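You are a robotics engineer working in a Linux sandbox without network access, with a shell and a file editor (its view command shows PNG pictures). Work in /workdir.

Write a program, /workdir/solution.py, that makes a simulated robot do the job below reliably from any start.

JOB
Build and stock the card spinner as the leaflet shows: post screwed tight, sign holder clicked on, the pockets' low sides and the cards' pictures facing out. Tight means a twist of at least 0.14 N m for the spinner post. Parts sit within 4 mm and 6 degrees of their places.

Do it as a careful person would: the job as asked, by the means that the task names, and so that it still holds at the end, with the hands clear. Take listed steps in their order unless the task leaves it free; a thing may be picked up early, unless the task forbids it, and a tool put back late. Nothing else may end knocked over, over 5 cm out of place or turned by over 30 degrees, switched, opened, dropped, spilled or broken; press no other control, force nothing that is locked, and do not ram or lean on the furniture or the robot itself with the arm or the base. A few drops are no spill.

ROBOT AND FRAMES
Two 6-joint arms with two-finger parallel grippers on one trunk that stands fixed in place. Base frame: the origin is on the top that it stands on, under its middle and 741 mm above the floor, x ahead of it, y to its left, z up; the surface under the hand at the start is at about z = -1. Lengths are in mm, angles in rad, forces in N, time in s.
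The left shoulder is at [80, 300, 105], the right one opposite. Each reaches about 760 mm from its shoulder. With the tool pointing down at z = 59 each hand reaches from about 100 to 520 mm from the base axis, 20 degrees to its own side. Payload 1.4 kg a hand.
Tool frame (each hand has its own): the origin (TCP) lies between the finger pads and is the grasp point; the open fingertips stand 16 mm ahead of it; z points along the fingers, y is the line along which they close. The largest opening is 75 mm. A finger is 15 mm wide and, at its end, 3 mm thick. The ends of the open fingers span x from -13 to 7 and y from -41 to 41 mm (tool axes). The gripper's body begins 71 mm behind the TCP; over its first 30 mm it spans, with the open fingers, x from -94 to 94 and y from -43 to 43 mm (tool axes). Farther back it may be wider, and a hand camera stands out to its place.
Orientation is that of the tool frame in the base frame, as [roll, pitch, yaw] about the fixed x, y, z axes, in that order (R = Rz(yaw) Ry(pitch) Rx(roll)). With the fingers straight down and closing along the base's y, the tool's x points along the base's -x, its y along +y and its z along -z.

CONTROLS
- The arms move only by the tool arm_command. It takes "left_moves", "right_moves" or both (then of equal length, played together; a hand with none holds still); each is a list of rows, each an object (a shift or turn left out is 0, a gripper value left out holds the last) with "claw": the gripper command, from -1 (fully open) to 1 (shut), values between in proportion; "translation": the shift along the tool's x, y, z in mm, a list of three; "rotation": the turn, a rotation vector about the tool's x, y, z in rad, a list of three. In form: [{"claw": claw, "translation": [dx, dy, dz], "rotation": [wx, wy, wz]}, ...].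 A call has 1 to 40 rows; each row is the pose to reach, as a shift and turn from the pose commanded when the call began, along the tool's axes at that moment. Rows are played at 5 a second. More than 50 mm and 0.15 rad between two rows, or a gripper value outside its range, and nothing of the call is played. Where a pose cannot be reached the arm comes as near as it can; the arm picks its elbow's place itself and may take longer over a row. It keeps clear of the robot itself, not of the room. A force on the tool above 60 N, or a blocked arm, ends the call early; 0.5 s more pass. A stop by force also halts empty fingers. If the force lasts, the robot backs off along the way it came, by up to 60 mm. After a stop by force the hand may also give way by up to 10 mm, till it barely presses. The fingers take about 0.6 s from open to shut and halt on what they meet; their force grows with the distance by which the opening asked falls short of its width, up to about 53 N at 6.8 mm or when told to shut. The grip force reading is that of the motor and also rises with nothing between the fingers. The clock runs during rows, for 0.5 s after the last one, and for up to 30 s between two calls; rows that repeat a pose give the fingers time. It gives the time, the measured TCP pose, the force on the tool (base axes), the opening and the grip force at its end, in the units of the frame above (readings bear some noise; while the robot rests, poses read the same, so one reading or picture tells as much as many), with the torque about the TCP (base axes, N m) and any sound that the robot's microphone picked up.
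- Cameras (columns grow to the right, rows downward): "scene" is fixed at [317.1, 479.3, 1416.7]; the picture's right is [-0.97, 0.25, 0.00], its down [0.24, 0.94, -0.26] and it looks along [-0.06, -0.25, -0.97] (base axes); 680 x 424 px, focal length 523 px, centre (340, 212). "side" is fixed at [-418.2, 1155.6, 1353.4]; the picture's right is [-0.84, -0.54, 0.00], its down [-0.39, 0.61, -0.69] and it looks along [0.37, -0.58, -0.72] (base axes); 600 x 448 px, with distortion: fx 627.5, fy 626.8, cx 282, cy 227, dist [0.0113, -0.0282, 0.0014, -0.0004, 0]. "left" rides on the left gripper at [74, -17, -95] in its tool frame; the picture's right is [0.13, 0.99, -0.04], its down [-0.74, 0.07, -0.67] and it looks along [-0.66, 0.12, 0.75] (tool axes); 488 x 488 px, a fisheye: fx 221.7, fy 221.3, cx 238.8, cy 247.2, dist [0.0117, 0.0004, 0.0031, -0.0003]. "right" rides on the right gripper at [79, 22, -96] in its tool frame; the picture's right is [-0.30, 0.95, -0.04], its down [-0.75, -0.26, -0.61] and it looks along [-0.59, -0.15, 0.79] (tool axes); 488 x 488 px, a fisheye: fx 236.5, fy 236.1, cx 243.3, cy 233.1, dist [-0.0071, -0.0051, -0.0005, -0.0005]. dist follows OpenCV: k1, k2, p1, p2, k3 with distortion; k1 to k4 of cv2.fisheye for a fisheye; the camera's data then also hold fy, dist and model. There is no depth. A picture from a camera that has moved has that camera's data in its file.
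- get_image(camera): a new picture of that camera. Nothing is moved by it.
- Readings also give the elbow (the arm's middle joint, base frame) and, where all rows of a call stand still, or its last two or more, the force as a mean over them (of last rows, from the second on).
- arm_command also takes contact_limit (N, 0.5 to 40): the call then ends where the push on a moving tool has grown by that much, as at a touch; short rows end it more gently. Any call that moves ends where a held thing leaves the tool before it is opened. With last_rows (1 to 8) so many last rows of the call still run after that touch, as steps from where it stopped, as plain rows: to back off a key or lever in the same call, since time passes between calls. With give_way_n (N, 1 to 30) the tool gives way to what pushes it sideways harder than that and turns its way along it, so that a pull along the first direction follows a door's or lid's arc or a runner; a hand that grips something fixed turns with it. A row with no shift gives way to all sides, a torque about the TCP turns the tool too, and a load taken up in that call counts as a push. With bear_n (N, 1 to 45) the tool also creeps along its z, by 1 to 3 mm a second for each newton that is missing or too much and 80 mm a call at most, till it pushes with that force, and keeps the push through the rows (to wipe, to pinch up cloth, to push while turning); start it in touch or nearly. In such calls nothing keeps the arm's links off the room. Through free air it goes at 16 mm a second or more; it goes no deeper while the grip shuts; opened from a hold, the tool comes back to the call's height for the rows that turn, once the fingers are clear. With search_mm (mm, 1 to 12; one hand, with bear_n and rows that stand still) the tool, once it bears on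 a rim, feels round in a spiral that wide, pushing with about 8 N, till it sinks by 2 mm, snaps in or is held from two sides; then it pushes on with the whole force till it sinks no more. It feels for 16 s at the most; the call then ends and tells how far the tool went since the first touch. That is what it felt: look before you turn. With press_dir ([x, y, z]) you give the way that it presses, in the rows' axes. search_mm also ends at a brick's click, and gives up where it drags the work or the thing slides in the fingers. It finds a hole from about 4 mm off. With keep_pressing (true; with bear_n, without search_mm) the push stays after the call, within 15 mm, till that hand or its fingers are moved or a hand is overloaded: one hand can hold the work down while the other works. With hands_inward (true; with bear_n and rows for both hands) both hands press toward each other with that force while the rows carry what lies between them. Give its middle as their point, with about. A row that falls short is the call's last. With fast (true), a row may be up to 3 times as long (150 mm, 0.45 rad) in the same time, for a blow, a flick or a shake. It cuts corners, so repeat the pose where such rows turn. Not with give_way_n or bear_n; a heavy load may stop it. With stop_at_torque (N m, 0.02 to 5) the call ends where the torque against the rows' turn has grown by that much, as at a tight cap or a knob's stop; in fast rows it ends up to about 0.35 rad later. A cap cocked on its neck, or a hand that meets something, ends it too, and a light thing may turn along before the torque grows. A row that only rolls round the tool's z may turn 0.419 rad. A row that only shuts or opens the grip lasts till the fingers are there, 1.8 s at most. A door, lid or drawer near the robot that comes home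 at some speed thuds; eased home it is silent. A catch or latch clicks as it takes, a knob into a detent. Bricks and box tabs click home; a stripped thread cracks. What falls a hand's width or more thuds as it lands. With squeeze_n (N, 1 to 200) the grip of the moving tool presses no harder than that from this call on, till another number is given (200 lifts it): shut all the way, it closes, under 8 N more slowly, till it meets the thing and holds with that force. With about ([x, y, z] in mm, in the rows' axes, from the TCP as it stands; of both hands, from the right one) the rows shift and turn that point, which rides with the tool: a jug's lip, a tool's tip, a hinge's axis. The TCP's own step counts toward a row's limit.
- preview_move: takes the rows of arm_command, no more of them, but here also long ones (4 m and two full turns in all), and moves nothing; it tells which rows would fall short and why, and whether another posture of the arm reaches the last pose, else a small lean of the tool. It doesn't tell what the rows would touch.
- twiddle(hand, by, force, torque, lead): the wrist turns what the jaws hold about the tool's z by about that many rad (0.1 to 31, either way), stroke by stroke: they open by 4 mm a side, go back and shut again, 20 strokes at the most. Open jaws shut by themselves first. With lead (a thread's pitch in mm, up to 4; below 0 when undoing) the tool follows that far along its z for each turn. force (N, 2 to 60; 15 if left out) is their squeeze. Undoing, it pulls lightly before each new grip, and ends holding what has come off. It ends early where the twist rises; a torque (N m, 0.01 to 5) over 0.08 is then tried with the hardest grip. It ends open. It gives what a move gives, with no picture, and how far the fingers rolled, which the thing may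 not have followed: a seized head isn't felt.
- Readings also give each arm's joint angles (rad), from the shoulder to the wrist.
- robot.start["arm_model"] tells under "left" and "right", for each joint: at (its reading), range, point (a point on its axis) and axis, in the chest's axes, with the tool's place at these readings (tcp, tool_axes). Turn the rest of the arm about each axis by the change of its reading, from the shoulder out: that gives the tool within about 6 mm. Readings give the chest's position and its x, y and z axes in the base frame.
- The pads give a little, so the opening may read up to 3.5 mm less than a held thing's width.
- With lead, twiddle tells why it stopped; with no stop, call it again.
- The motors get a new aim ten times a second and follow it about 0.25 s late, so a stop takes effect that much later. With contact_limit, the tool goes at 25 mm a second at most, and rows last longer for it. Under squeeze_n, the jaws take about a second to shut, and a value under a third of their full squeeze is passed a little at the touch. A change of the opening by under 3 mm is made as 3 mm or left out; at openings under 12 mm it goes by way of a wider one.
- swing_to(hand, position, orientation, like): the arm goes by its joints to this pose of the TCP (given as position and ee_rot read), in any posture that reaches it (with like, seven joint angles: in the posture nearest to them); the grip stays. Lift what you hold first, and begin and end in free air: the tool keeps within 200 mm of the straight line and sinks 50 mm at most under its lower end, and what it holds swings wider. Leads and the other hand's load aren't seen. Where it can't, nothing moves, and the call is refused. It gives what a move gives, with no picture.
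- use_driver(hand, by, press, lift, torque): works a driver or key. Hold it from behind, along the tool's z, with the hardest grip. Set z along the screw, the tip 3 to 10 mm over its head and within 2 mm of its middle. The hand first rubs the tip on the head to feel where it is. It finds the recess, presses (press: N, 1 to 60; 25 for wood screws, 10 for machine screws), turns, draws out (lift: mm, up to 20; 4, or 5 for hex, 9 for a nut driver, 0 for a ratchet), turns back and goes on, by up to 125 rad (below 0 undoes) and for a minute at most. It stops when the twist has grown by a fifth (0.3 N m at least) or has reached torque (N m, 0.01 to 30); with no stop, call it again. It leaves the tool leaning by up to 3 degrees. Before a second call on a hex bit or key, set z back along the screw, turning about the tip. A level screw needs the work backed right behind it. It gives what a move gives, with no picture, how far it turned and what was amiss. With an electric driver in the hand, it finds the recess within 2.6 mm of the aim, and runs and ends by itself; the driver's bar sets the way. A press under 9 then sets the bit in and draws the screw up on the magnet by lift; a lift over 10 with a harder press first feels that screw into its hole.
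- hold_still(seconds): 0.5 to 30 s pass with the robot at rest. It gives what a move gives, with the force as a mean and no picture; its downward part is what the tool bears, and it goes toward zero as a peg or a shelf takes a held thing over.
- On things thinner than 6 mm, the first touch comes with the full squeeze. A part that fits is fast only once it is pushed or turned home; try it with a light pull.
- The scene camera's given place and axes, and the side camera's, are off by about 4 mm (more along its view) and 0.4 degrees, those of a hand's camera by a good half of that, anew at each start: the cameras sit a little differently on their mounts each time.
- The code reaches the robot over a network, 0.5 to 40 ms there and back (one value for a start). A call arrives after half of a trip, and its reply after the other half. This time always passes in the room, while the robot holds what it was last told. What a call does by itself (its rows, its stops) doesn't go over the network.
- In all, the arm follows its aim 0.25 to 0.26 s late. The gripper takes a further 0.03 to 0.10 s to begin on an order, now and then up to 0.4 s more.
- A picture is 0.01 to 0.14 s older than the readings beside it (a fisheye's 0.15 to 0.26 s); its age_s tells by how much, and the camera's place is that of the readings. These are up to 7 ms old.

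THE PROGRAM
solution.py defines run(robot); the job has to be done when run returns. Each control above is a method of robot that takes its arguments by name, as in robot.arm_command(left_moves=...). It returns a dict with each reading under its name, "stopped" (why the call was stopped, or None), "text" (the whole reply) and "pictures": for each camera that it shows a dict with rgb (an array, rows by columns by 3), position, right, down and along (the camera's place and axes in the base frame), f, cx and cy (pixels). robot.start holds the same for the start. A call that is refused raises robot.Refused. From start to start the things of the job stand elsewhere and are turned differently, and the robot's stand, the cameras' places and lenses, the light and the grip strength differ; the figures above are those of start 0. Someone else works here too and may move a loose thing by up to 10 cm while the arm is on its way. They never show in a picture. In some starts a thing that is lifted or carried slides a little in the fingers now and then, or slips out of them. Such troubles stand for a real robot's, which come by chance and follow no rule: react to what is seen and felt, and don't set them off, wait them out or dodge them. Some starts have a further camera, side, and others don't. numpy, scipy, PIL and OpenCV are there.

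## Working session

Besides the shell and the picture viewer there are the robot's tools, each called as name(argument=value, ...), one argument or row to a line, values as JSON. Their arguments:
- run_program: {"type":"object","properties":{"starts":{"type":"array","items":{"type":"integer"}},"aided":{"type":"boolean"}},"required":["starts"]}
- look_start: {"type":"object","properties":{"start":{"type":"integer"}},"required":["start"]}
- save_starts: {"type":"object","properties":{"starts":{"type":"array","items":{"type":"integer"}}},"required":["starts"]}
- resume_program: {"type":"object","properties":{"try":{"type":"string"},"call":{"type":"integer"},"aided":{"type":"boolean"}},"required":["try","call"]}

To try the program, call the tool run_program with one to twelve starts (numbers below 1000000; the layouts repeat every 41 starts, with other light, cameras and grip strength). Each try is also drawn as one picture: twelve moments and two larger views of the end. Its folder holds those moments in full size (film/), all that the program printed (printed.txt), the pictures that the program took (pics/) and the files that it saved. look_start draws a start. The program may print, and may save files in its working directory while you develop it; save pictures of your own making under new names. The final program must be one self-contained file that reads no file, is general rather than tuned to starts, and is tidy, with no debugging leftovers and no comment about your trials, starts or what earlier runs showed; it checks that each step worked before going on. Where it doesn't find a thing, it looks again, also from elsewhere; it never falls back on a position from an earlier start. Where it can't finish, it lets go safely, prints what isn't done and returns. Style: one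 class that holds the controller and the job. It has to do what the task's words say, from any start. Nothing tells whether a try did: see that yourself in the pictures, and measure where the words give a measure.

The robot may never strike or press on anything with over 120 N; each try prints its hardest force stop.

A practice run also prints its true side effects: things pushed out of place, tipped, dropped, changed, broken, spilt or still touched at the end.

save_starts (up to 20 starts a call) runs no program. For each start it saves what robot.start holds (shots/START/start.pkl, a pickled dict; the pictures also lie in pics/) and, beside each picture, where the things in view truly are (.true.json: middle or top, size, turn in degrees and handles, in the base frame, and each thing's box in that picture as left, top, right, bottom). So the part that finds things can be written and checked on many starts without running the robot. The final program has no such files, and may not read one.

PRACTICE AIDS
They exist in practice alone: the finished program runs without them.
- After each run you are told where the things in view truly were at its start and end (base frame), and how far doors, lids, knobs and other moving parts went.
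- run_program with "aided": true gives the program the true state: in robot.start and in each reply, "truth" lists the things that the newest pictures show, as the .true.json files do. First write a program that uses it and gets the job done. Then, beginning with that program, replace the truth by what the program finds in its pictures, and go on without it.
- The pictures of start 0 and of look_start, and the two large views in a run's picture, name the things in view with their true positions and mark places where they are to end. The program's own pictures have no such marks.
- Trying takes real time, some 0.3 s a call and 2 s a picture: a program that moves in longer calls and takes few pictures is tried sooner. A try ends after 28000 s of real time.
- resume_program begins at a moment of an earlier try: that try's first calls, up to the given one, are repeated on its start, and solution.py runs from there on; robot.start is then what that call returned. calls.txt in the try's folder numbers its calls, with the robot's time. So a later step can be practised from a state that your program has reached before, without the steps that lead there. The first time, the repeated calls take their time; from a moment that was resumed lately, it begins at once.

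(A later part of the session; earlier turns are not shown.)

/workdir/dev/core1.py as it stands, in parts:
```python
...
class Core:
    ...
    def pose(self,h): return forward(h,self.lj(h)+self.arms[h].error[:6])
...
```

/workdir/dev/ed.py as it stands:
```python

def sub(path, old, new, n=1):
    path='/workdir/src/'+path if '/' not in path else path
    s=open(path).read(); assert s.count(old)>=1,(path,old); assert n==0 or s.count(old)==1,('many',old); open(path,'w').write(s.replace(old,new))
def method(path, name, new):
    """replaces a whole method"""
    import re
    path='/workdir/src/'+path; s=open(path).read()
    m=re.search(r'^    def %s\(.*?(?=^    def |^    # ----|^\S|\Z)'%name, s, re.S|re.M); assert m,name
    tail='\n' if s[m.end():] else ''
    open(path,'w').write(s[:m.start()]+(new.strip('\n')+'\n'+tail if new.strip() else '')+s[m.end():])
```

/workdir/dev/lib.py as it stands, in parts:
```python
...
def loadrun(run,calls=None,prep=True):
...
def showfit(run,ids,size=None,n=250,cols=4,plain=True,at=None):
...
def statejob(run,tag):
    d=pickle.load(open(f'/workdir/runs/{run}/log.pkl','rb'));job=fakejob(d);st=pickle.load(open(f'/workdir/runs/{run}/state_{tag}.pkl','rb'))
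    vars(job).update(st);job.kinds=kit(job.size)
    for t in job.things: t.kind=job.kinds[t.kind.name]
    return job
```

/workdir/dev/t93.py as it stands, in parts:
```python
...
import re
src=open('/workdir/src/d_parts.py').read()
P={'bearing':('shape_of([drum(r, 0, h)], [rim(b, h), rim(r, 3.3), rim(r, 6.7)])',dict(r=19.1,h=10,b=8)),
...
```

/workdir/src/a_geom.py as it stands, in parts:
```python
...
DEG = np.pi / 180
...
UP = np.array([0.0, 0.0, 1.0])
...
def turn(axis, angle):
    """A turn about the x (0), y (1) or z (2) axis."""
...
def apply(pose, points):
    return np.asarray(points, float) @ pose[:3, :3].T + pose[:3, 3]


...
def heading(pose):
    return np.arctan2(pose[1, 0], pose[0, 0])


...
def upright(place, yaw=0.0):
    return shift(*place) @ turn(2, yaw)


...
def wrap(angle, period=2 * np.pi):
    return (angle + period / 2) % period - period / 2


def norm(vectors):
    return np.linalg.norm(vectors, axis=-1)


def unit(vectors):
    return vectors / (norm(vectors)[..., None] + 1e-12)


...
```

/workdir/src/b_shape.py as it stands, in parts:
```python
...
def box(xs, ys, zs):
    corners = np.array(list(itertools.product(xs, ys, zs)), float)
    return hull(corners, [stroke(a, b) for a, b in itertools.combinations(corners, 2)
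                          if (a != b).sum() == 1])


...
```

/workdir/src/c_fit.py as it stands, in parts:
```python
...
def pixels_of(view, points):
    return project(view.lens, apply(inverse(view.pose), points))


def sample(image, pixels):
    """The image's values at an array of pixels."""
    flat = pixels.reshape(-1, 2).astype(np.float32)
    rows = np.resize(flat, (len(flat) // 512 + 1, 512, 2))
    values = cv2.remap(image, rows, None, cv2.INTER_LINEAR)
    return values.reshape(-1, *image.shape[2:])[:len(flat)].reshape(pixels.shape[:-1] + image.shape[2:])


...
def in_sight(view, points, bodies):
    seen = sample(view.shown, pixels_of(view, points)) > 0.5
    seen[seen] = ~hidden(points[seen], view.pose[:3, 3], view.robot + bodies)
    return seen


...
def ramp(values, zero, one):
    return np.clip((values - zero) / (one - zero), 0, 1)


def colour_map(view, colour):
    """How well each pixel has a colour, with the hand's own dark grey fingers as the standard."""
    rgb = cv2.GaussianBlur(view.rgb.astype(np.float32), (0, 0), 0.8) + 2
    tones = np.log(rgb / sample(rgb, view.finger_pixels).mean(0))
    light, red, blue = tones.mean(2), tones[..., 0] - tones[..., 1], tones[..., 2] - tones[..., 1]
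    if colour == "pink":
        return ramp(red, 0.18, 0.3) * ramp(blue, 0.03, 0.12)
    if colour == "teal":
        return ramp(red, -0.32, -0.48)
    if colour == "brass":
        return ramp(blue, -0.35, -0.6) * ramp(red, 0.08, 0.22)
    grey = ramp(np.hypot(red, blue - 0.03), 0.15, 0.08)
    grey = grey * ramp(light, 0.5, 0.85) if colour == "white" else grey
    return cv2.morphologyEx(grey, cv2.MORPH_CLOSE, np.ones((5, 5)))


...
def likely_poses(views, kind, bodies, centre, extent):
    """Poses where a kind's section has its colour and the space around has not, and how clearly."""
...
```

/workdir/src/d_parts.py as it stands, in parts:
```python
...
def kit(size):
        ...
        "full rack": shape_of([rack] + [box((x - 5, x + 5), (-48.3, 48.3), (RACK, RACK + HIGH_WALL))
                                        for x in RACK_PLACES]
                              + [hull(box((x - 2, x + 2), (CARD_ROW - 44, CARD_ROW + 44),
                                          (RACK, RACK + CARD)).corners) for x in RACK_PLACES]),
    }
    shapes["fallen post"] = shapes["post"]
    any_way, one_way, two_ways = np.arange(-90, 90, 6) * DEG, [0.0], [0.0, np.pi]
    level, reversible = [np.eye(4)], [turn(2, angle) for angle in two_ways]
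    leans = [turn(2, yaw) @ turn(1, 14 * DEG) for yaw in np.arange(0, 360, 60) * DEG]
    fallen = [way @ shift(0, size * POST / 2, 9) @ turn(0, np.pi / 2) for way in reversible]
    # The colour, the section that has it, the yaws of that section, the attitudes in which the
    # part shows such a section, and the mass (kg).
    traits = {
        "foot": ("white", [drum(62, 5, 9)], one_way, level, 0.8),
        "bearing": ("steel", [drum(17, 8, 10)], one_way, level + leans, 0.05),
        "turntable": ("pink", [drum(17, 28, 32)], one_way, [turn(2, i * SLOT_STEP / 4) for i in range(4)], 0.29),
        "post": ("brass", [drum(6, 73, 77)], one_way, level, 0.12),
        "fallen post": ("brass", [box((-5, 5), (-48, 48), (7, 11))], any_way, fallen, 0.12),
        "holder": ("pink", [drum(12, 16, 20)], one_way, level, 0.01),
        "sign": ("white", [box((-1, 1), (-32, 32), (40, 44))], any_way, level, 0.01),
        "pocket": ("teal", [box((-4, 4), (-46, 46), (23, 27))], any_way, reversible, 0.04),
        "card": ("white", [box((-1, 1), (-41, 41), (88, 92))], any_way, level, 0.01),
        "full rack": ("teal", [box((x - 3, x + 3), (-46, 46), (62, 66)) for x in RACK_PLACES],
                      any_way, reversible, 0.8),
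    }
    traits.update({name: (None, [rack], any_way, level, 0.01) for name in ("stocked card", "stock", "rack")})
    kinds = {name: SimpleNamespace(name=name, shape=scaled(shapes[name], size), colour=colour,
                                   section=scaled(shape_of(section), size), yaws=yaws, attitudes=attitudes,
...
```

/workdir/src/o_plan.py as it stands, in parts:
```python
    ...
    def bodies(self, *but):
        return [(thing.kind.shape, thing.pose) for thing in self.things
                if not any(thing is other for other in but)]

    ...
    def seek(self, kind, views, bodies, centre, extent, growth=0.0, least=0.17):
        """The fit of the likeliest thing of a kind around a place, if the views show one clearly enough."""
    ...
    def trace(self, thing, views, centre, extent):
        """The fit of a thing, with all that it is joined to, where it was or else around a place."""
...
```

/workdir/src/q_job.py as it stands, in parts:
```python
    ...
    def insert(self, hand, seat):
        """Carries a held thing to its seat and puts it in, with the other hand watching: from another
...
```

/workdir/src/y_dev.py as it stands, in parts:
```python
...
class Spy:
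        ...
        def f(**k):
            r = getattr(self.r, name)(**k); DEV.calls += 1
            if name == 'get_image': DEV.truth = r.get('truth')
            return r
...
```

View /workdir/dev/v.png

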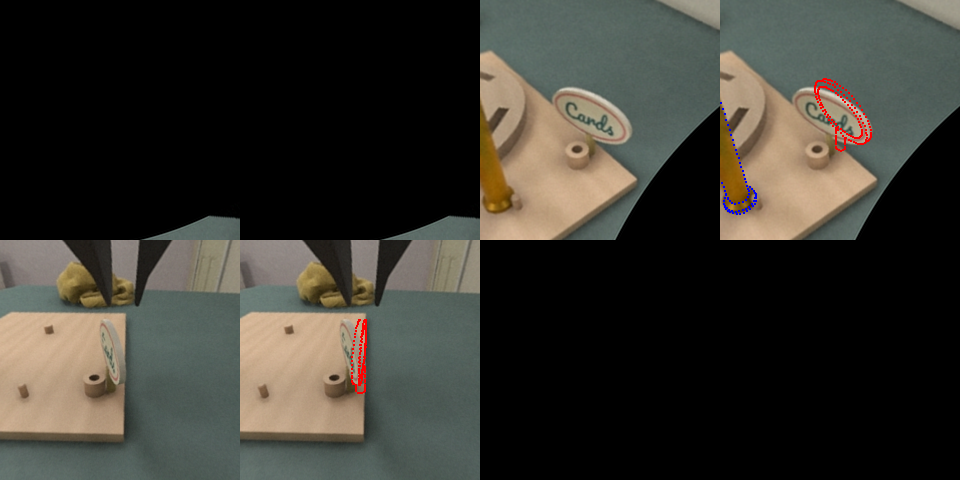

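```bash
cd /workdir; for d in runs/059_start* runs/060_start* runs/061_start*; do r=$(basename $d); echo "$r $(( ${r##*start} % 41 )) | $(dev/tt $r '^seek sign' 100 | head -3 | sed 's/seek sign//' | tr '\n' ';' | cut -c1-90) | $(dev/tt $r '^fit .* sign' 100 | head -1 | sed 's/.*share//') | $(dev/tt $r 'REFIT sign' 60 | head -1)"; done; ls runs | sed 's/_start.*//' | uniq -c | tail -22 | tr '\n' ' '; df -h /workdir | tail -1
```

```text
059_start411 1 |  array443.29 295.07 3.63 -19 0 0.62 0.5; |  0.56 778 d 0.1 0.2 0. 0. 0. -0. err -1.6 -1.8 -2.9 yaw 0 tilt 0.0/0 | REFIT sign 0.48 94 1.06
059_start412 2 |  array381.83 316.57 0.83 -3 0 0.55 0.35; |  0.47 740 d 0.1 0.2 0. -0. -0. 0. err -3. 3.8 -2.2 yaw -1 tilt 0.0/0 | REFIT sign 0.46 92 0.74
059_start415 5 |  array418.47 50.28 9.23 69 0 0.44 0.38; |  0.4 870 d 0. 0.1 0. 0. 0. -0. err -3.6 -2.7 -1.4 yaw -1 tilt 0.0/0 | REFIT sign 0.37 107 1.4
059_start426 16 |  array460.33 404.75 3.66 10 0 0.53 0.42; |  0.41 901 d 0.9 0.4 0. 0. 0. 0. err -3.9 2.3 -6. yaw 0 tilt 0.0/0 | REFIT sign 0.4 101 3.01
059_start430 20 |  array451.07 250.05 7.8 -13 0 0.49 0.4; |  0.49 870 d -0. 0.1 0. -0. 0. -0. err -3.9 1.2 -1.2 yaw 0 tilt 0.0/0 | REFIT sign 0.37 95 2.67
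059_start437 27 |  array360.82 243.73 1.61 34 0 0.55 0.43; |  0.49 683 d 0.4 -0. 0. 0. 0. 0. err -0.9 -3.1 -2.7 yaw -1 tilt 0.0/0 | REFIT sign 0.43 106 3.32
059_start438 28 |  array368.53 108.66 1.1 -50 0 0.53 0.34; |  0.45 700 d 0.2 0.1 0. -0. 0. 0. err -1.2 -5.4 -2. yaw -1 tilt 0.0/0 | REFIT sign 0.46 94 1.58
059_start440 30 |  array373.37 328.46 0.43 -24 0 0.51 0.34; |  0.49 952 d 0.2 0.3 0. -0. -0. 0. err -2.3 -0.3 -1.5 yaw -0 tilt 0.0/0 | REFIT sign 0.51 94 0.07
059_start446 36 |  array222. 561.88 1.81 11 0 0.6 0.43; |  0.58 641 d 0. -0. 0. -0. -0. -0. err -2.9 -0.1 -0.4 yaw 0 tilt 0.0/0 | REFIT sign 0.49 96 0.95
059_start450 40 |  array188.85 572.83 4.92 31 0 0.46 0.38; None 0.17; None 0.17; |  0.42 818 d 0. -0. 0. -0. 0. 0. err -5.1 0.8 0.8 yaw -0 tilt 0.0/0 | REFIT sign 0.41 79 3.83
060_start450 40 |  |  0.4 226 d 1.4 -0.5 0.8 -0.1 -0.6 -0.1 err -10.4 -2.6 2.3 yaw 0 tilt 0.5/7 | 
061_start451 0 |  array394.92 322.84 4.69 -4 0 0.51 0.33; |  0.53 1651 d 0. 0.1 0. 0. 0. 0. err -1. -4.1 -4. yaw -0 tilt 0.0/0 | REFIT sign 0.54 127 1.32
061_start454 3 |  array382.26 343.7 -1.16 24 0 0.59 0.43; |  0.6 1565 d 0.2 0.1 0. -0. 0. 0. err -2.6 0.9 -2.6 yaw -1 tilt 0.0/0 | 
061_start458 7 |  None 0.17; None 0.17; array416.85 401.02 1.85 9 0 0.34 0.15; |  0.3 1525 d -0.4 -0. -0. -0. -0. 0. err 7.5 4.9 -2.8 yaw -22 tilt 0.0/0 | REFIT sign 0.33 155 3.37
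061_start463 12 |  array308.82 466.48 -0.53 64 0 0.51 0.4; |  0.51 1528 d 0.3 0.1 0. -0. -0. 0. err -2.2 -0.2 -2.3 yaw -1 tilt 0.0/0 | REFIT sign 0.49 152 1.18
061_start466 15 |  array 340.82 -133.02 -0.66 1 0 0.56 0.52; |  0.54 1349 d 0. -0.1 0. 0. 0. 0. err -3.1 -1.1 -0.3 yaw 0 tilt 0.0/0 | REFIT sign 0.55 140 0.97
061_start472 21 |  array397.46 374.8 4.26 7 0 0.57 0.38; |  0.6 1469 d 0. -0. 0. -0. -0. 0. err -1.5 1.8 -3.2 yaw -1 tilt 0.0/0 | REFIT sign 0.6 140 2.2
061_start474 23 |  None 0.17; None 0.17; array436.75 302.52 1.57 20 0 0.53 0.16; |  0.6 1177 d 0. 0.1 0. 0. -0. 0. err -4.3 1.6 -2.9 yaw 0 tilt 0.0/0 | REFIT sign 0.6 156 0.63
061_start485 34 |  array397.88 177.5 0.25 7 0 0.55 0.34; |  0.61 1137 d 0.4 -0. 0. -0. -0. 0. err -2.8 1.5 -3.6 yaw 0 tilt 0.0/0 | REFIT sign 0.55 153 0.56
061_start488 37 |  array395.93 71.78 2.28 -22 0 0.59 0.39; |  0.56 968 d 0.5 -0. 0. 0. -0. 0. err -2.6 -0.4 -2.3 yaw -0 tilt 0.0/0 | REFIT sign 0.65 131 2.14
061_start490 39 |  array368.72 212.87 4.03 -41 0 0.56 0.46; |  0.56 1126 d 0. 0.1 -0. 0. -0. -0. err -5.2 0.9 -1.6 yaw 1 tilt 0.0/0 | REFIT sign 0.66 117 1.12
      1 040       8 041       1 042       8 043       1 044       1 045       1 046       1 047       1 048       8 049      10 050       1 051      10 052      10 053       1 054       1 055       1 056       1 057       1 058      10 059       1 060      10 061 /dev/vda        252G   11G   71G  14% /
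```

```bash
cd /workdir; cat src/y_dev.py; sed -n 80,100p dev/lib.py; cat dev/t89.py
```

```text
import pickle, sys, traceback
np.set_printoptions(precision=2, suppress=True, linewidth=200)
DEV = SimpleNamespace(log=[], views=[], calls=0, truth={}, extra=[], n=0, miss=[])
def plog(*a):
    with open('trace.txt', 'a') as f: print(*[round(float(x), 2) if isinstance(x, (float, np.floating)) else x for x in a], file=f)
def dev_call(self, h, n):
    d = self.reply; a = self.arms[h]; f = sys._getframe(1); names = []
    while f and len(names) < 3:
        if f.f_code.co_name not in ('play',): names.append(f.f_code.co_name)
        f = f.f_back
    ex = [l for l in d['text'].split('\n') if not l.startswith(('left_', 'right_', 'time_s', 'chest', 'left joints', 'right joints'))]
    tag = '<'.join(names[:2])
    if tag != 'glide<settle' or ex: plog(' ', DEV.calls, h[0], tag, n, self.tool(h)[:3, 3].round(1), 'lag', (a.read[:3, 3] - forward(h, a.aim)[:3, 3]).round(1), 'F', np.round(d[h + '_force']).astype(int), 'Tz', d[h + '_torque'][2], 'gap', d[h + '_finger_gap'], d[h + '_grip_force'], 't', d['time_s'], *ex)
    DEV.log.append((tag, h, a.aim.copy(), a.joints.copy(), {k: v for k, v in d.items() if k not in ('pictures', 'truth')}))
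def dev_view(self, v):
    self.situate(v); v.call = DEV.calls; v.truth = DEV.truth; DEV.views.append(SimpleNamespace(**{k: getattr(v, k) for k in ('hand', 'lens', 'mount', 'joints', 'stance', 'pose', 'call', 'truth')}))
TRUE_NAMES = {'foot': 'spinner foot', 'bearing': 'thrust bearing', 'turntable': 'spinner turntable', 'post': 'spinner post', 'holder': 'sign holder', 'sign': 'oval sign', 'pocket': 'card pocket', 'card': 'sleeved greeting', 'stocked card': 'sleeved greeting'}
def dev_err(kind, pose, truth=None):
    c = apply(pose, kind.shape.middle); T = [t for t in (truth or DEV.truth or []) if t['name'] == TRUE_NAMES.get(kind.name)]
    if not T: return ''
    t = min(T, key=lambda t: norm(c - t['centre']))
    y = {'pocket': 360, 'card': 360, 'sign': 180, 'turntable': 72}.get(kind.name)
    return 'err %s' % (c - t['centre']).round(1) + (' yaw %.0f' % wrap(heading(pose) / DEG + 90 - t['yaw'], y) if y else '') + ' tilt %.1f/%s' % (lean(pose) / DEG, t['tilt'])
def dev_fit(self, thing, views, spread, found, pivot):
    b = max(found, key=lambda f: f.share)
    plog('fit', len(DEV.extra), thing.kind.name, [v.call for v in views] if len(views) < 5 else len(views), 'share', np.array([f.share for f in found] if len(found) < 6 else [found[0].share, b.share]), b.count, 'd', (b.change[:6] * [1, 1, 1, 57, 57, 57]).round(1), dev_err(thing.kind, b.pose, [t for v in views[:4] for t in v.truth or []]))
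    DEV.extra.append(dict(name=thing.kind.name, calls=[v.call for v in views], spread=spread, pivot=pivot, start=thing.pose, pose=b.pose, size=self.size, others=[(t.kind.name, t.pose) for t in self.things if t is not thing]))
def dev_world(job):
    T = [t for v in DEV.views[-14:] for t in v.truth or []]
    for t in job.things: plog('  world', t.kind.name, t.pose[:3, 3].round(1), round(heading(t.pose) / DEG), dev_err(t.kind, t.pose, T))
def dev_state(job, tag):
    plog('STATE', tag, DEV.calls)
    pickle.dump({k: v for k, v in vars(job).items() if k not in ('robot', 'reply')}, open('state_%s.pkl' % tag, 'wb'))
def dev_load(job, blob, calls):
    import base64, lzma; fresh = job.arms
    vars(job).update(pickle.loads(lzma.decompress(base64.b64decode(blob)))); DEV.calls = calls
    job.kinds = kit(job.size)
    for h, a in job.arms.items(): vars(a).update({**vars(fresh[h]), **vars(a)})
    job.note(job.robot.start)
    for t in job.things: t.kind = job.kinds[t.kind]; t.pose = to_pose(to_vector(t.pose)); t.home = getattr(t, 'home', job.root(t) is job.foot)
class Spy:
    def __init__(self, robot): self.r = robot; self.start = robot.start; self.Refused = robot.Refused
    def __getattr__(self, name):
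        def f(**k):
            r = getattr(self.r, name)(**k); DEV.calls += 1
            if name == 'get_image': DEV.truth = r.get('truth')
            return r
        return f
def dev_save(job):
    keep = ('hand', 'lens', 'mount', 'joints', 'stance', 'pose', 'call', 'truth')
    pickle.dump(dict(log=DEV.log, extra=DEV.extra, views=[{k: getattr(v, k) for k in keep} for v in DEV.views], err={h: a.error for h, a in job.arms.items()}), open('log.pkl', 'wb'))
def run(robot):
    job = SpinnerJob(Spy(robot))
    try: experiment(job)
    except Exception: plog(traceback.format_exc()); print(traceback.format_exc().splitlines()[-1]); dev_state(job, 'fail'); dev_save(job); [job.look(h) for h in HANDS]
    dev_save(job)
def tr(name):
    return [(t['centre'], t['yaw'], t['tilt']) for t in DEV.truth or [] if t['name'] == TRUE_NAMES[name]]
def peek(job, *names):
    job.robot.get_image(camera='side' if 'side' in job.robot.start.get('pictures', {}) else 'scene')
    plog('TRUE', *[(n, tr(n)) for n in names])
    vars(job).update(st);job.kinds=kit(job.size)
    for t in job.things: t.kind=job.kinds[t.kind.name]
    return job
from lib import *
import lib,copy
lib.plog=lambda *a:0
lib.dev_fit=lambda *a:0
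lib.dev_err=lambda *a:0
S=pickle.load(open('/tmp/sg.pkl','rb'))[int(sys.argv[1])::2];jobs={};R=[]
for run,i,x,V in S:
    job=statejob(run,'holder1'); job.kinds=kit(job.size)
    V=[prepare(v) for v in V]; k=job.kinds['sign']; sign=job.sign; sign.pose=x['start']
    try: job.anchor(seat_on(job.holder,k.seats[0],k.depth),V)
    except RuntimeError: continue
    T={t['name']:t for v in V for t in v.truth}
    if 'oval sign' not in T or 'sign holder' not in T: continue
    old=copy.deepcopy(k); old.shape.edges=old.shape.edges[:-120]; row=[]
    for kind in (old,k):
        sign.kind=kind; pads=x['pivot']; spread=x['spread']
        merit=lambda e:e.share*e.count**0.2
        found=job.measure(sign,V,spread,pivot=pads)
        slides=[shift(z=-drop) @ pads @ turn(1, angle * DEG) @ inverse(pads) @ sign.pose for drop in (-5,0,5) for angle in (-8,0,8)]
        slid=job.measure(sign,V,spread,slides,pads,merit)
        found=slid if merit(slid) > merit(found) * (1 + 2 / np.sqrt(found.count + 1)) else found
        e=apply(found.pose,k.shape.middle)-T['oval sign']['centre']-(apply(job.holder.pose,job.holder.kind.shape.middle)-T['sign holder']['centre'])
        row+=[found.share,found.count,lean(found.pose)/DEG-T['oval sign']['tilt'],norm(e[:2]),e[2]]
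    R.append(row)
    if '450' in run or abs(row[7])>2: print(run,i,np.array(row))
R=np.array(R);print(len(R),'mean',abs(R).mean(0),'\nmin',R.min(0),'\nmax',R.max(0))
```

```bash
cd /workdir/dev; cat > t90.py <<'E'
from lib import *
import lib
lib.plog=lambda *a:0
runs=sorted(os.path.basename(os.path.dirname(p)) for p in glob.glob('/workdir/runs/0[56]*/state_survey.pkl'))[int(sys.argv[1])::2]
for run in runs:
    try:
        job=statejob(run,'survey')
        n=int([l for l in open(f'/workdir/runs/{run}/trace.txt') if l.startswith('STATE survey')][0].split()[-1])
        V=loadrun(run,calls=(0,n))['views']
    except Exception as e: print(run,'x',e); continue
    T=[t for v in V for t in v.truth or [] if t['name']=='oval sign'][0]; H=[t for v in V for t in v.truth or [] if t['name']=='sign holder'][0]
    off=apply(job.holder.pose,job.holder.kind.shape.middle)-H['centre']
    k=job.kinds['sign']; pose=upright(np.array(T['centre'])+off-k.shape.middle[2]*UP,(T['yaw']-90)*DEG)
    P=apply(pose,job.size*np.array([(0,y,z) for y in range(-30,31,3) for z in (34,42,50) if abs(y)<25 or z==42]))
    C=[];W=[]
    for v in V:
        s=in_sight(v,P,job.bodies(job.sign))
        if s.mean()<.8: continue
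        rgb=cv2.GaussianBlur(v.rgb.astype(np.float32),(0,0),.8)+2
        t=np.log(sample(rgb,pixels_of(v,P[s]))/sample(rgb,v.finger_pixels).mean(0))
        way=v.pose[:3,3]-P.mean(0)
        if abs(unit(way)@pose[:3,0])>.25: C.append(np.median(np.c_[t.mean(1),t[:,0]-t[:,1],t[:,2]-t[:,1]],0))
    C=np.array(C)
    B=apply(pose,np.array([(-30,0,0)])); 
    L=likely_poses(V,k,job.bodies(job.sign),job.post.pose[:3,3],(200,200))
    good=[(i,round(float(r),2),round(float(norm((p-pose)[:2,3]))),round(wrap((heading(p)-heading(pose))/DEG,180))) for i,(p,r) in enumerate(L) if norm((p-pose)[:2,3])<30]
    print(run,len(C),np.median(C,0),C.std(0),good,len(L),flush=True)
E
export OMP_NUM_THREADS=1 OPENBLAS_NUM_THREADS=1; time (python3 t90.py 0 > /tmp/a0 & python3 t90.py 1 > /tmp/a1; wait); sort /tmp/a0 /tmp/a1 | sed 's/_start/ /'
```

```text
050 287 14 [ 1.17  0.01 -0.01] [0.07 0.02 0.01] [(0, 0.68, 3, -2), (1, 0.47, 17, -14), (2, 0.4, 24, -2)] 3
050 331 21 [ 1.06 -0.   -0.06] [0.11 0.02 0.02] [(1, 0.43, 8, -12), (3, 0.27, 16, -6), (4, 0.26, 26, -12)] 5
050 334 19 [ 0.9  -0.02 -0.07] [0.08 0.01 0.01] [(0, 0.39, 18, -75), (1, 0.26, 12, 33), (2, 0.22, 25, 87)] 4
050 335 19 [ 1.05  0.01 -0.06] [0.06 0.02 0.01] [(0, 0.35, 6, -13), (1, 0.28, 25, -49), (3, 0.17, 24, -67), (4, 0.14, 16, -7)] 5
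050 337 15 [ 0.95  0.04 -0.08] [0.13 0.02 0.02] [(0, 0.27, 10, -18), (1, 0.15, 24, -24), (2, 0.15, 17, 0)] 4
050 338 20 [ 0.95  0.02 -0.02] [0.09 0.02 0.02] [(0, 0.38, 6, -3), (1, 0.2, 15, -3)] 2
050 340 16 [ 1.   -0.03 -0.02] [0.11 0.02 0.02] [(0, 0.62, 4, 7), (1, 0.27, 24, -17)] 2
050 341 12 [ 0.92  0.02 -0.04] [0.07 0.02 0.01] [(0, 0.51, 2, -3), (1, 0.3, 23, -3), (2, 0.3, 19, -3)] 3
050 342 17 [ 0.98  0.02 -0.05] [0.17 0.02 0.01] [(0, 0.63, 8, -11), (1, 0.41, 19, -5), (2, 0.4, 24, -17)] 4
050 343 11 [ 1.11  0.02 -0.04] [0.09 0.02 0.03] [(0, 0.82, 2, -1), (1, 0.55, 19, -1), (2, 0.46, 23, -1)] 3
052 345 13 [ 0.99  0.01 -0.  ] [0.13 0.01 0.02] [(0, 0.57, 1, -2), (2, 0.33, 21, 4), (3, 0.3, 21, -8)] 5
052 346 17 [ 1.09 -0.   -0.05] [0.08 0.03 0.02] [(0, 0.47, 3, -11), (1, 0.31, 22, -29)] 2
052 347 13 [ 0.83 -0.01 -0.05] [0.16 0.03 0.04] [(0, 0.34, 7, 1), (2, 0.19, 28, 31), (4, 0.17, 15, 1)] 5
052 349 19 [ 0.91  0.01 -0.05] [0.1  0.03 0.02] [(0, 0.55, 4, -8), (1, 0.36, 18, -8), (2, 0.36, 24, -8)] 5
052 351 14 [ 0.73 -0.01 -0.04] [0.13 0.02 0.01] [(0, 0.26, 19, -38), (1, 0.21, 10, -20), (3, 0.11, 29, -80)] 4
052 352 10 [ 1.01  0.05 -0.02] [0.13 0.02 0.03] [(0, 0.42, 1, -1), (1, 0.28, 19, -1), (2, 0.26, 21, -1)] 3
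052 353 12 [ 0.95  0.01 -0.02] [0.13 0.02 0.02] [(0, 0.74, 2, 3), (1, 0.46, 20, 3), (2, 0.44, 23, -3)] 3
052 354 14 [ 0.89 -0.02 -0.03] [0.11 0.02 0.02] [(0, 0.76, 3, -2), (1, 0.52, 19, -2), (2, 0.4, 24, -2)] 3
052 357 12 [ 0.89  0.01 -0.05] [0.09 0.02 0.01] [(0, 0.55, 5, 1), (1, 0.36, 17, 1), (2, 0.3, 26, 1)] 4
052 359 8 [ 1.17  0.01 -0.04] [0.04 0.02 0.01] [(0, 0.58, 1, 4), (1, 0.46, 22, -8), (2, 0.36, 20, -2)] 3
053 332 19 [ 0.87  0.01 -0.02] [0.09 0.02 0.01] [(0, 0.68, 1, 2), (1, 0.43, 23, 2), (2, 0.36, 19, 8)] 3
053 336 4 [ 1.04  0.01 -0.08] [0.02 0.02 0.01] [(3, 0.26, 3, 3)] 5
053 339 9 [ 0.95  0.01 -0.03] [0.17 0.01 0.02] [(0, 0.56, 4, -4), (1, 0.4, 17, -4), (2, 0.35, 25, -4)] 3
053 350 16 [ 1.11  0.02 -0.02] [0.08 0.02 0.02] [(0, 0.53, 0, 5), (1, 0.31, 21, 5), (2, 0.3, 21, 5)] 3
053 360 17 [ 1.06 -0.01 -0.03] [0.07 0.02 0.02] [(0, 0.48, 6, 12), (1, 0.24, 26, -60)] 2
053 361 13 [ 1.11 -0.01 -0.03] [0.04 0.02 0.01] [(0, 0.75, 4, -5), (1, 0.54, 25, -11), (2, 0.46, 17, -11)] 3
053 362 11 [ 0.9   0.01 -0.04] [0.07 0.02 0.01] [(0, 0.51, 4, -7), (1, 0.32, 23, -7), (2, 0.3, 19, -7)] 4
053 363 15 [ 1.09  0.03 -0.04] [0.11 0.02 0.02] [(0, 0.69, 3, -3), (1, 0.43, 17, 3), (2, 0.41, 25, -3)] 4
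053 365 12 [ 0.95 -0.01 -0.02] [0.09 0.02 0.01] [(0, 0.68, 2, -2), (1, 0.49, 19, 4), (2, 0.36, 22, -2)] 3
053 366 12 [ 0.97  0.   -0.02] [0.08 0.02 0.01] [(0, 0.47, 5, -4), (2, 0.29, 16, -4), (3, 0.26, 26, -4)] 5
059 411 10 [ 1.    0.02 -0.01] [0.09 0.02 0.02] [(0, 0.65, 3, 1), (1, 0.43, 22, 1), (2, 0.38, 21, -5)] 3
059 412 11 [ 1.04  0.02 -0.04] [0.1  0.03 0.02] [(0, 0.4, 6, -4), (1, 0.33, 25, -16), (2, 0.25, 18, -4)] 4
059 415 18 [ 1.1  -0.01 -0.02] [0.11 0.02 0.02] [(0, 0.72, 5, 2), (1, 0.45, 15, 2), (2, 0.4, 27, 2)] 3
059 426 14 [ 1.04 -0.01 -0.02] [0.13 0.02 0.02] [(0, 0.63, 5, -10), (1, 0.36, 21, -22), (2, 0.32, 22, -16)] 3
059 430 16 [ 1.18  0.01 -0.03] [0.17 0.03 0.02] [(0, 0.65, 3, -5), (1, 0.45, 23, -5), (2, 0.36, 20, -17)] 3
059 437 11 [ 1.03 -0.   -0.03] [0.09 0.02 0.02] [(0, 0.62, 3, -5), (1, 0.36, 18, -5), (2, 0.34, 23, -11)] 3
059 438 12 [ 0.94  0.02 -0.06] [0.09 0.02 0.02] [(0, 0.41, 3, 1), (1, 0.27, 26, 1), (2, 0.23, 18, 1)] 3
059 440 8 [ 0.85  0.03 -0.05] [0.18 0.02 0.02] [(0, 0.44, 1, 0), (1, 0.31, 21, 0), (2, 0.28, 19, 0)] 4
059 446 4 [ 1.09 -0.02 -0.08] [0.13 0.01 0.03] [(0, 0.51, 7, 1), (1, 0.4, 28, -5), (2, 0.3, 15, 1)] 5
059 450 11 [ 1.19  0.01 -0.02] [0.12 0.01 0.02] [(0, 0.7, 3, -1), (1, 0.51, 23, -13), (2, 0.5, 17, -13)] 5
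061 451 10 [ 1.01  0.01 -0.04] [0.13 0.02 0.02] [(0, 0.41, 6, -2), (1, 0.31, 15, -2), (2, 0.26, 27, -2)] 3
061 454 17 [ 0.99 -0.   -0.04] [0.14 0.02 0.02] [(0, 0.55, 5, -7), (3, 0.34, 17, -7), (4, 0.3, 25, -7)] 5
061 458 22 [ 1.02 -0.03 -0.1 ] [0.07 0.02 0.02] [(0, 0.21, 21, -37), (4, 0.11, 19, -13)] 5
061 463 19 [ 0.96 -0.03 -0.02] [0.09 0.03 0.03] [(0, 0.61, 7, -5), (2, 0.25, 16, 13)] 3
061 466 12 [ 0.99 -0.   -0.02] [0.14 0.01 0.03] [(0, 0.87, 2, -1), (1, 0.57, 19, -1), (2, 0.49, 23, -1)] 3
061 472 17 [ 0.86  0.01 -0.06] [0.13 0.03 0.03] [(0, 0.45, 6, -8), (1, 0.32, 19, -8), (2, 0.29, 24, -8)] 5
061 474 11 [ 0.79  0.01 -0.07] [0.12 0.03 0.02] [(0, 0.14, 19, -50), (1, 0.13, 28, -62), (3, 0.11, 25, 88)] 5
061 485 14 [ 0.79  0.01 -0.05] [0.14 0.02 0.01] [(0, 0.39, 4, -7), (1, 0.28, 23, -7), (3, 0.18, 19, -7)] 4
061 488 13 [ 0.96  0.05 -0.07] [0.09 0.03 0.02] [(0, 0.44, 5, 4), (1, 0.27, 15, -2), (2, 0.25, 27, 4)] 3
061 490 13 [ 1.09  0.01 -0.02] [0.21 0.03 0.04] [(0, 0.68, 2, 0), (1, 0.45, 22, -6), (2, 0.4, 20, 0)] 3
real	0m46.901s
user	1m29.623s
sys	0m1.882s
```

```bash
cd /workdir/dev; python3 - <<'E'
import sys
sys.path.insert(0,'/workdir/dev')
from ed import *
sub('c_fit.py','''    grey = ramp(np.hypot(red, blue - 0.03), 0.15, 0.08)
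    grey = grey * ramp(light, 0.5, 0.85) if colour == "white" else grey
''','''    grey = ramp(np.hypot(red, blue + (0.04 if colour == "cream" else -0.03)), 0.15, 0.08)
    grey = grey * {"white": ramp(light, 0.5, 0.85), "cream": ramp(light, 0.45, 0.75), "steel": 1}[colour]
''')
sub('d_parts.py','''"sign": ("white", [box((-1, 1), (-32, 32), (40, 44))], any_way, level, 0.01),''','''"sign": ("cream", [box((-1, 1), (-32, 32), (40, 44))], any_way, about, 0.01),''')
sub('d_parts.py','''    leans = [turn(2, yaw)''','''    about = [turn(2, angle * DEG) for angle in (0, -12, 12, -24, 24)]
    leans = [turn(2, yaw)''')
E
cat > t91.py <<'E'
from lib import *
import lib
lib.plog=lambda *a:0
runs=sorted(os.path.basename(os.path.dirname(p)) for p in glob.glob('/workdir/runs/0[56]*/state_survey.pkl'))[int(sys.argv[1])::2]
for run in runs:
    job=statejob(run,'survey')
    n=int([l for l in open(f'/workdir/runs/{run}/trace.txt') if l.startswith('STATE survey')][0].split()[-1])
    V=loadrun(run,calls=(0,n))['views']
    T=[t for v in V for t in v.truth or [] if t['name']=='oval sign'][0]; H=[t for v in V for t in v.truth or [] if t['name']=='sign holder'][0]
    off=apply(job.holder.pose,job.holder.kind.shape.middle)-H['centre']
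    k=job.kinds['sign']; pose=upright(np.array(T['centre'])+off-k.shape.middle[2]*UP,(T['yaw']-90)*DEG)
    V=V[:33]
    L=likely_poses(V,k,job.bodies(job.sign),job.post.pose[:3,3],(200,200))
    e=lambda p:(round(float(norm((p-pose)[:2,3]))),round(wrap((heading(p)-heading(pose))/DEG,180)))
    good=[(i,round(float(r),2),*e(p)) for i,(p,r) in enumerate(L) if norm((p-pose)[:2,3])<30][:1]
    t=time.time();f=job.seek(k,V,job.bodies(job.sign),job.post.pose[:3,3],(200,200))
    print(run,good,f and (round(float(f.share),2),*e(f.pose)),round(time.time()-t),flush=True)
E
export OMP_NUM_THREADS=1 OPENBLAS_NUM_THREADS=1; time (python3 t91.py 0 > /tmp/a0 & python3 t91.py 1 > /tmp/a1; wait); sort /tmp/a0 /tmp/a1 | sed 's/0.._start//; s/[][(,)]//g' | paste - - | column -t -s$'\t'
```

```text
real	3m19.906s
user	6m15.009s
sys	0m2.231s
bash: column: command not found
```

```bash
sort /tmp/a0 /tmp/a1 | sed 's/0.._start//; s/[][(,)]//g' | paste - - - 
```

```text
287 0 0.75 3 -2 0.58 2 -1 4	331 1 0.64 5 -6 0.56 1 0 10	334 0 0.53 7 3 0.56 1 0 4
335 0 0.59 2 -7 0.59 1 -1 2	337 0 0.52 7 -12 0.49 1 0 9	338 0 0.45 3 -3 0.53 1 0 5
340 0 0.65 4 7 0.55 1 0 2	341 0 0.6 5 -3 0.55 0 -1 6	342 0 0.78 5 -5 0.54 1 -1 6
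343 0 0.85 2 -1 0.52 0 0 6	345 0 0.61 1 -2 0.51 1 0 8	346 0 0.6 3 -11 0.58 0 -1 2
347 0 0.52 7 1 0.5 1 1 6	349 0 0.72 4 -8 0.57 1 -1 6	351 0 0.33 6 -14 0.53 0 0 5
352 0 0.59 4 -1 0.43 1 -1 6	353 0 0.8 3 3 0.6 1 1 2	354 0 0.82 3 -2 0.61 2 0 4
357 0 0.71 5 1 0.51 1 1 6	359 0 0.76 4 -2 0.52 2 0 6	332 0 0.71 1 2 0.55 1 0 7
336 0 0.58 2 3 0.55 1 0 9	339 0 0.71 4 -4 0.55 0 0 6	350 0 0.58 4 5 0.48 1 0 7
360 0 0.55 2 0 0.51 2 -1 2	361 0 0.79 7 -5 0.42 1 0 8	362 0 0.6 4 -7 0.54 1 0 6
363 0 0.78 3 -3 0.52 1 -1 7	365 0 0.69 1 -2 0.51 1 0 7	366 0 0.52 5 -4 0.54 1 0 9
411 0 0.72 3 1 0.62 1 0 3	412 0 0.55 4 -4 0.55 1 -1 6	415 0 0.72 5 2 0.46 1 0 7
426 0 0.63 2 2 0.51 1 0 4	430 0 0.72 5 -5 0.54 1 0 7	437 0 0.66 3 -5 0.54 0 0 4
438 0 0.74 3 1 0.55 1 -1 7	440 0 0.71 1 0 0.56 0 0 7	446 0 0.74 4 1 0.59 1 0 6
450 0 0.52 4 -7 0.47 1 -1 7	451 0 0.69 4 -2 0.52 1 0 6	454 0 0.67 5 -7 0.59 1 -1 9
458 0 0.55 3 -1 0.58 0 -1 3	463 0 0.6 3 7 0.51 1 -1 4	466 0 0.82 3 -1 0.56 0 0 7
472 0 0.7 4 -8 0.57 1 -1 6	474 0 0.28 9 -14 0.54 1 0 7	485 0 0.58 4 -7 0.56 0 0 7
488 0 0.69 2 4 0.59 1 0 5	490 0 0.71 2 0 0.56 2 1 7	
```

```bash
cd /workdir/dev; cat > t92.py <<'E'
import glob,re,collections
R=collections.defaultdict(list);W=collections.defaultdict(list)
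for p in sorted(glob.glob('/workdir/runs/0[456]*/state_survey.pkl')):
    run=p.split('/')[-2]
    if int(run[:3])<49: continue
    miss=0
    for l in open(p.replace('state_survey.pkl','trace.txt')):
        if l.startswith('STATE survey'): break
        if l.startswith('seek'):
            name=re.match(r'seek ([a-z ]+?) (None|\()',l).group(1)
            if 'None' in l: miss+=1; continue
            x=re.findall(r'-?\d+\.?\d*',l); R[name].append((float(x[-1]),float(x[-2]),miss,run[9:])); miss=0
for k,v in R.items():
    print(k,len(v),'low score',sorted(v)[:4],'\n     low share',sorted(v,key=lambda e:e[1])[:3],'misses',[e for e in v if e[2]])
E
python3 t92.py
```

```text
turntable 58 low score [(0.28, 0.56, 0, '245'), (0.31, 0.42, 0, '440'), (0.32, 0.62, 0, '450'), (0.34, 0.65, 0, '342')] 
     low share [(0.36, 0.41, 0, '317'), (0.31, 0.42, 0, '440'), (0.28, 0.56, 0, '245')] misses []
foot 58 low score [(0.39, 0.41, 0, '365'), (0.39, 0.43, 0, '245'), (0.45, 0.5, 0, '450'), (0.47, 0.53, 0, '343')] 
     low share [(0.39, 0.41, 0, '365'), (0.39, 0.43, 0, '245'), (0.45, 0.5, 0, '450')] misses []
full rack 58 low score [(0.21, 0.32, 0, '245'), (0.24, 0.48, 0, '466'), (0.25, 0.45, 0, '343'), (0.27, 0.39, 0, '361')] 
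     low share [(0.21, 0.32, 0, '245'), (0.27, 0.39, 0, '361'), (0.28, 0.39, 0, '450')] misses []
post 58 low score [(0.28, 0.56, 0, '361'), (0.29, 0.5, 0, '245'), (0.34, 0.5, 0, '426'), (0.37, 0.62, 0, '337')] 
     low share [(0.29, 0.5, 0, '245'), (0.34, 0.5, 0, '426'), (0.42, 0.54, 0, '352')] misses []
holder 58 low score [(0.3, 0.47, 0, '245'), (0.35, 0.56, 0, '347'), (0.35, 0.59, 0, '365'), (0.36, 0.65, 0, '273')] 
     low share [(0.3, 0.47, 0, '245'), (0.43, 0.5, 0, '415'), (0.49, 0.53, 0, '352')] misses []
bearing 58 low score [(0.28, 0.49, 0, '362'), (0.29, 0.48, 0, '485'), (0.37, 0.45, 0, '245'), (0.4, 0.56, 0, '451')] 
     low share [(0.37, 0.45, 0, '245'), (0.29, 0.48, 0, '485'), (0.28, 0.49, 0, '362')] misses []
sign 58 low score [(0.15, 0.34, 2, '458'), (0.16, 0.53, 2, '474'), (0.26, 0.52, 0, '351'), (0.27, 0.48, 0, '317')] 
     low share [(0.15, 0.34, 2, '458'), (0.34, 0.41, 0, '245'), (0.28, 0.44, 0, '352')] misses [(0.15, 0.34, 2, '458'), (0.16, 0.53, 2, '474')]
```

```bash
cd /workdir; dev/tt 061_start466 "fit|MISHAP|DONE|HOME|PECK|FOUND|TRACE|anchor|REFIT" 170 | grep -B14 -A12 -m1 "MISHAP"; cat dev/done.py; python3 dev/done.py 052 053 059 061
```

```text
stack own err -3.4 -1.9 -0.4 yaw -1 tilt 0.0/0 anchor
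fit 95 pocket 774 776 share 0.54 381 d -0.2 -0.2 0. 0.1 0.1 0.1 err -3.6 -2.4 0.5 yaw -1 tilt 0.3/0
fit 96 pocket 774 776 share 0.23 0.54 380 d -0.7 -0.2 -5. 0. -7.1 0.1 err -3.4 -2.4 0.4 yaw -1 tilt 0.9/0
PECK pocket -0.1 0.2 -0.1 -0. 1.4 aim 0.89 mouth 9.89
HOME -0.5 -0.4 -0.3 2.21
 anchor right 0.56 964 -0. 0. 0.1
 anchor right 0.47 374 -0.1 -0. 0.3
 anchor left 0.42 1019 2.1 0.8 0.5
 anchor left 0.42 480 0.1 -0.2 -0.8
stack own err -3.2 -2.2 -0.9 yaw 0 tilt 0.0/0 anchor
fit 97 pocket 791 793 share 0.45 328 d -0.3 -0. -0.1 -0.1 0.2 0.1 err -3. -1.5 -0.8 yaw -1 tilt 0.3/0
fit 98 pocket 791 793 share 0.47 0.32 0.32 378 d -1.2 0. -5.1 0. 0.9 -0.4 err -3.1 -2. -0.8 yaw -1 tilt 1.0/0
fit 99 pocket 791 793 share 0.28 0.53 327 d -3.4 -0.2 -6.3 -0.5 -0.5 0.3 err -2.7 -0.1 -1.7 yaw -1 tilt 15.5/0
DONE pocket 0.53 327 0.53 -5. -0.2 -0.2 -0.5 15.4 0.4 err -2.9 -1.2 -0.7 yaw -1 tilt 0.0/0 set
MISHAP the pocket is not home yet call 793
TRACE turntable 0.51 0.51
FOUND turntable 0.51 3672 -0.4 0.3 0.2 0. -0. 0.1 err -3.6 -1.8 -0.7 yaw 0 tilt 0.0/0
TRACE pocket 0.34
FOUND pocket 0.34 692 1. -0.9 6.5 2.9 -3. 0.8 err -3. -2.2 5.2 yaw -0 tilt 12.4/0
fit 100 pocket 836 share 0.3 239 d 2.3 -1.3 -0. 0. 0. -0.3 err -1.3 -0.1 5.2 yaw -1 tilt 12.4/0
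fit 101 pocket 836 share 0.3 0.38 218 d 0.4 0.8 -0.1 -0. 0. -0.6 err -3.6 6.4 5.1 yaw -1 tilt 12.4/0
REFIT pocket 0.37 211 5.18
MISHAP the pocket is not between the fingers call 847
TRACE turntable 0.49 0.49
FOUND turntable 0.49 3707 -0.4 -0.9 0.4 -0. -0. -3.8 err -4. -1.7 -0.3 yaw -1 tilt 0.0/0
TRACE pocket 0.48
FOUND pocket 0.49 609 2. -0.4 -5. 12.5 0.1 -3.6 err -4.2 -1.7 0.7 yaw -0 tilt 0.2/0
import sys,re,glob,numpy as np
np.set_printoptions(precision=2,suppress=True,linewidth=200)
L=[l for r in sys.argv[1:] for f in glob.glob('/workdir/runs/%s*/trace.txt'%r) for l in open(f) if l.startswith('DONE')]
for k in 'bearing turntable post pocket card holder sign'.split():
    R=np.array([[float(x) for x in l.split()[2:5]]+[float(x) for x in re.search(r'\[(.*?)\]',l).group(1).split()] for l in L if l.split()[1]==k])
    if len(R): print(k,len(R),'share',np.sort(R[:,0])[:5],np.median(R[:,0]),'dev p90/max',*np.percentile(abs(R[:,3:]),[90,100],axis=0).round(1))
bearing 40 share [0.47 0.5  0.5  0.51 0.51] 0.57 dev p90/max [0.4 0.3 1.6 0.5 0.6 0. ] [1.5 1.1 2.  0.8 1.4 0. ]
turntable 39 share [0.71 0.72 0.72 0.74 0.74] 0.78 dev p90/max [0.2 0.3 0.2 0.2 0.2 0.3] [0.4 0.3 0.3 0.3 0.3 0.9]
post 39 share [0.58 0.58 0.58 0.62 0.63] 0.7 dev p90/max [0.3 0.4 0.8 0.4 0.3 0. ] [0.5 0.5 1.2 1.7 1.  0. ]
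pocket 196 share [0.47 0.47 0.47 0.48 0.48] 0.64 dev p90/max [0.8 0.6 1.1 0.6 1.2 0.5] [ 5.   1.7  2.1  1.8 15.4  0.9]
card 192 share [0.45 0.49 0.5  0.51 0.51] 0.65 dev p90/max [1.2 1.  1.  0.4 3.1 1. ] [ 2.7  1.3 25.8  0.8  4.7  2.3]
holder 44 share [0.49 0.52 0.52 0.53 0.54] 0.6 dev p90/max [0.2 0.2 0.1 0.4 0.4 0. ] [0.3 0.5 0.4 0.5 0.5 0. ]
sign 36 share [0.19 0.31 0.39 0.39 0.4 ] 0.47 dev p90/max [1.  0.8 3.  0.9 0.9 0.8] [1.9 1.2 4.8 1.4 1.2 1.7]
```

```bash
cd /workdir/dev; rm -f v.png; python3 -c "
from lib import *
showfit('061_start466',[97,99],size=150,n=240)
"
```

```text
(no output)
```

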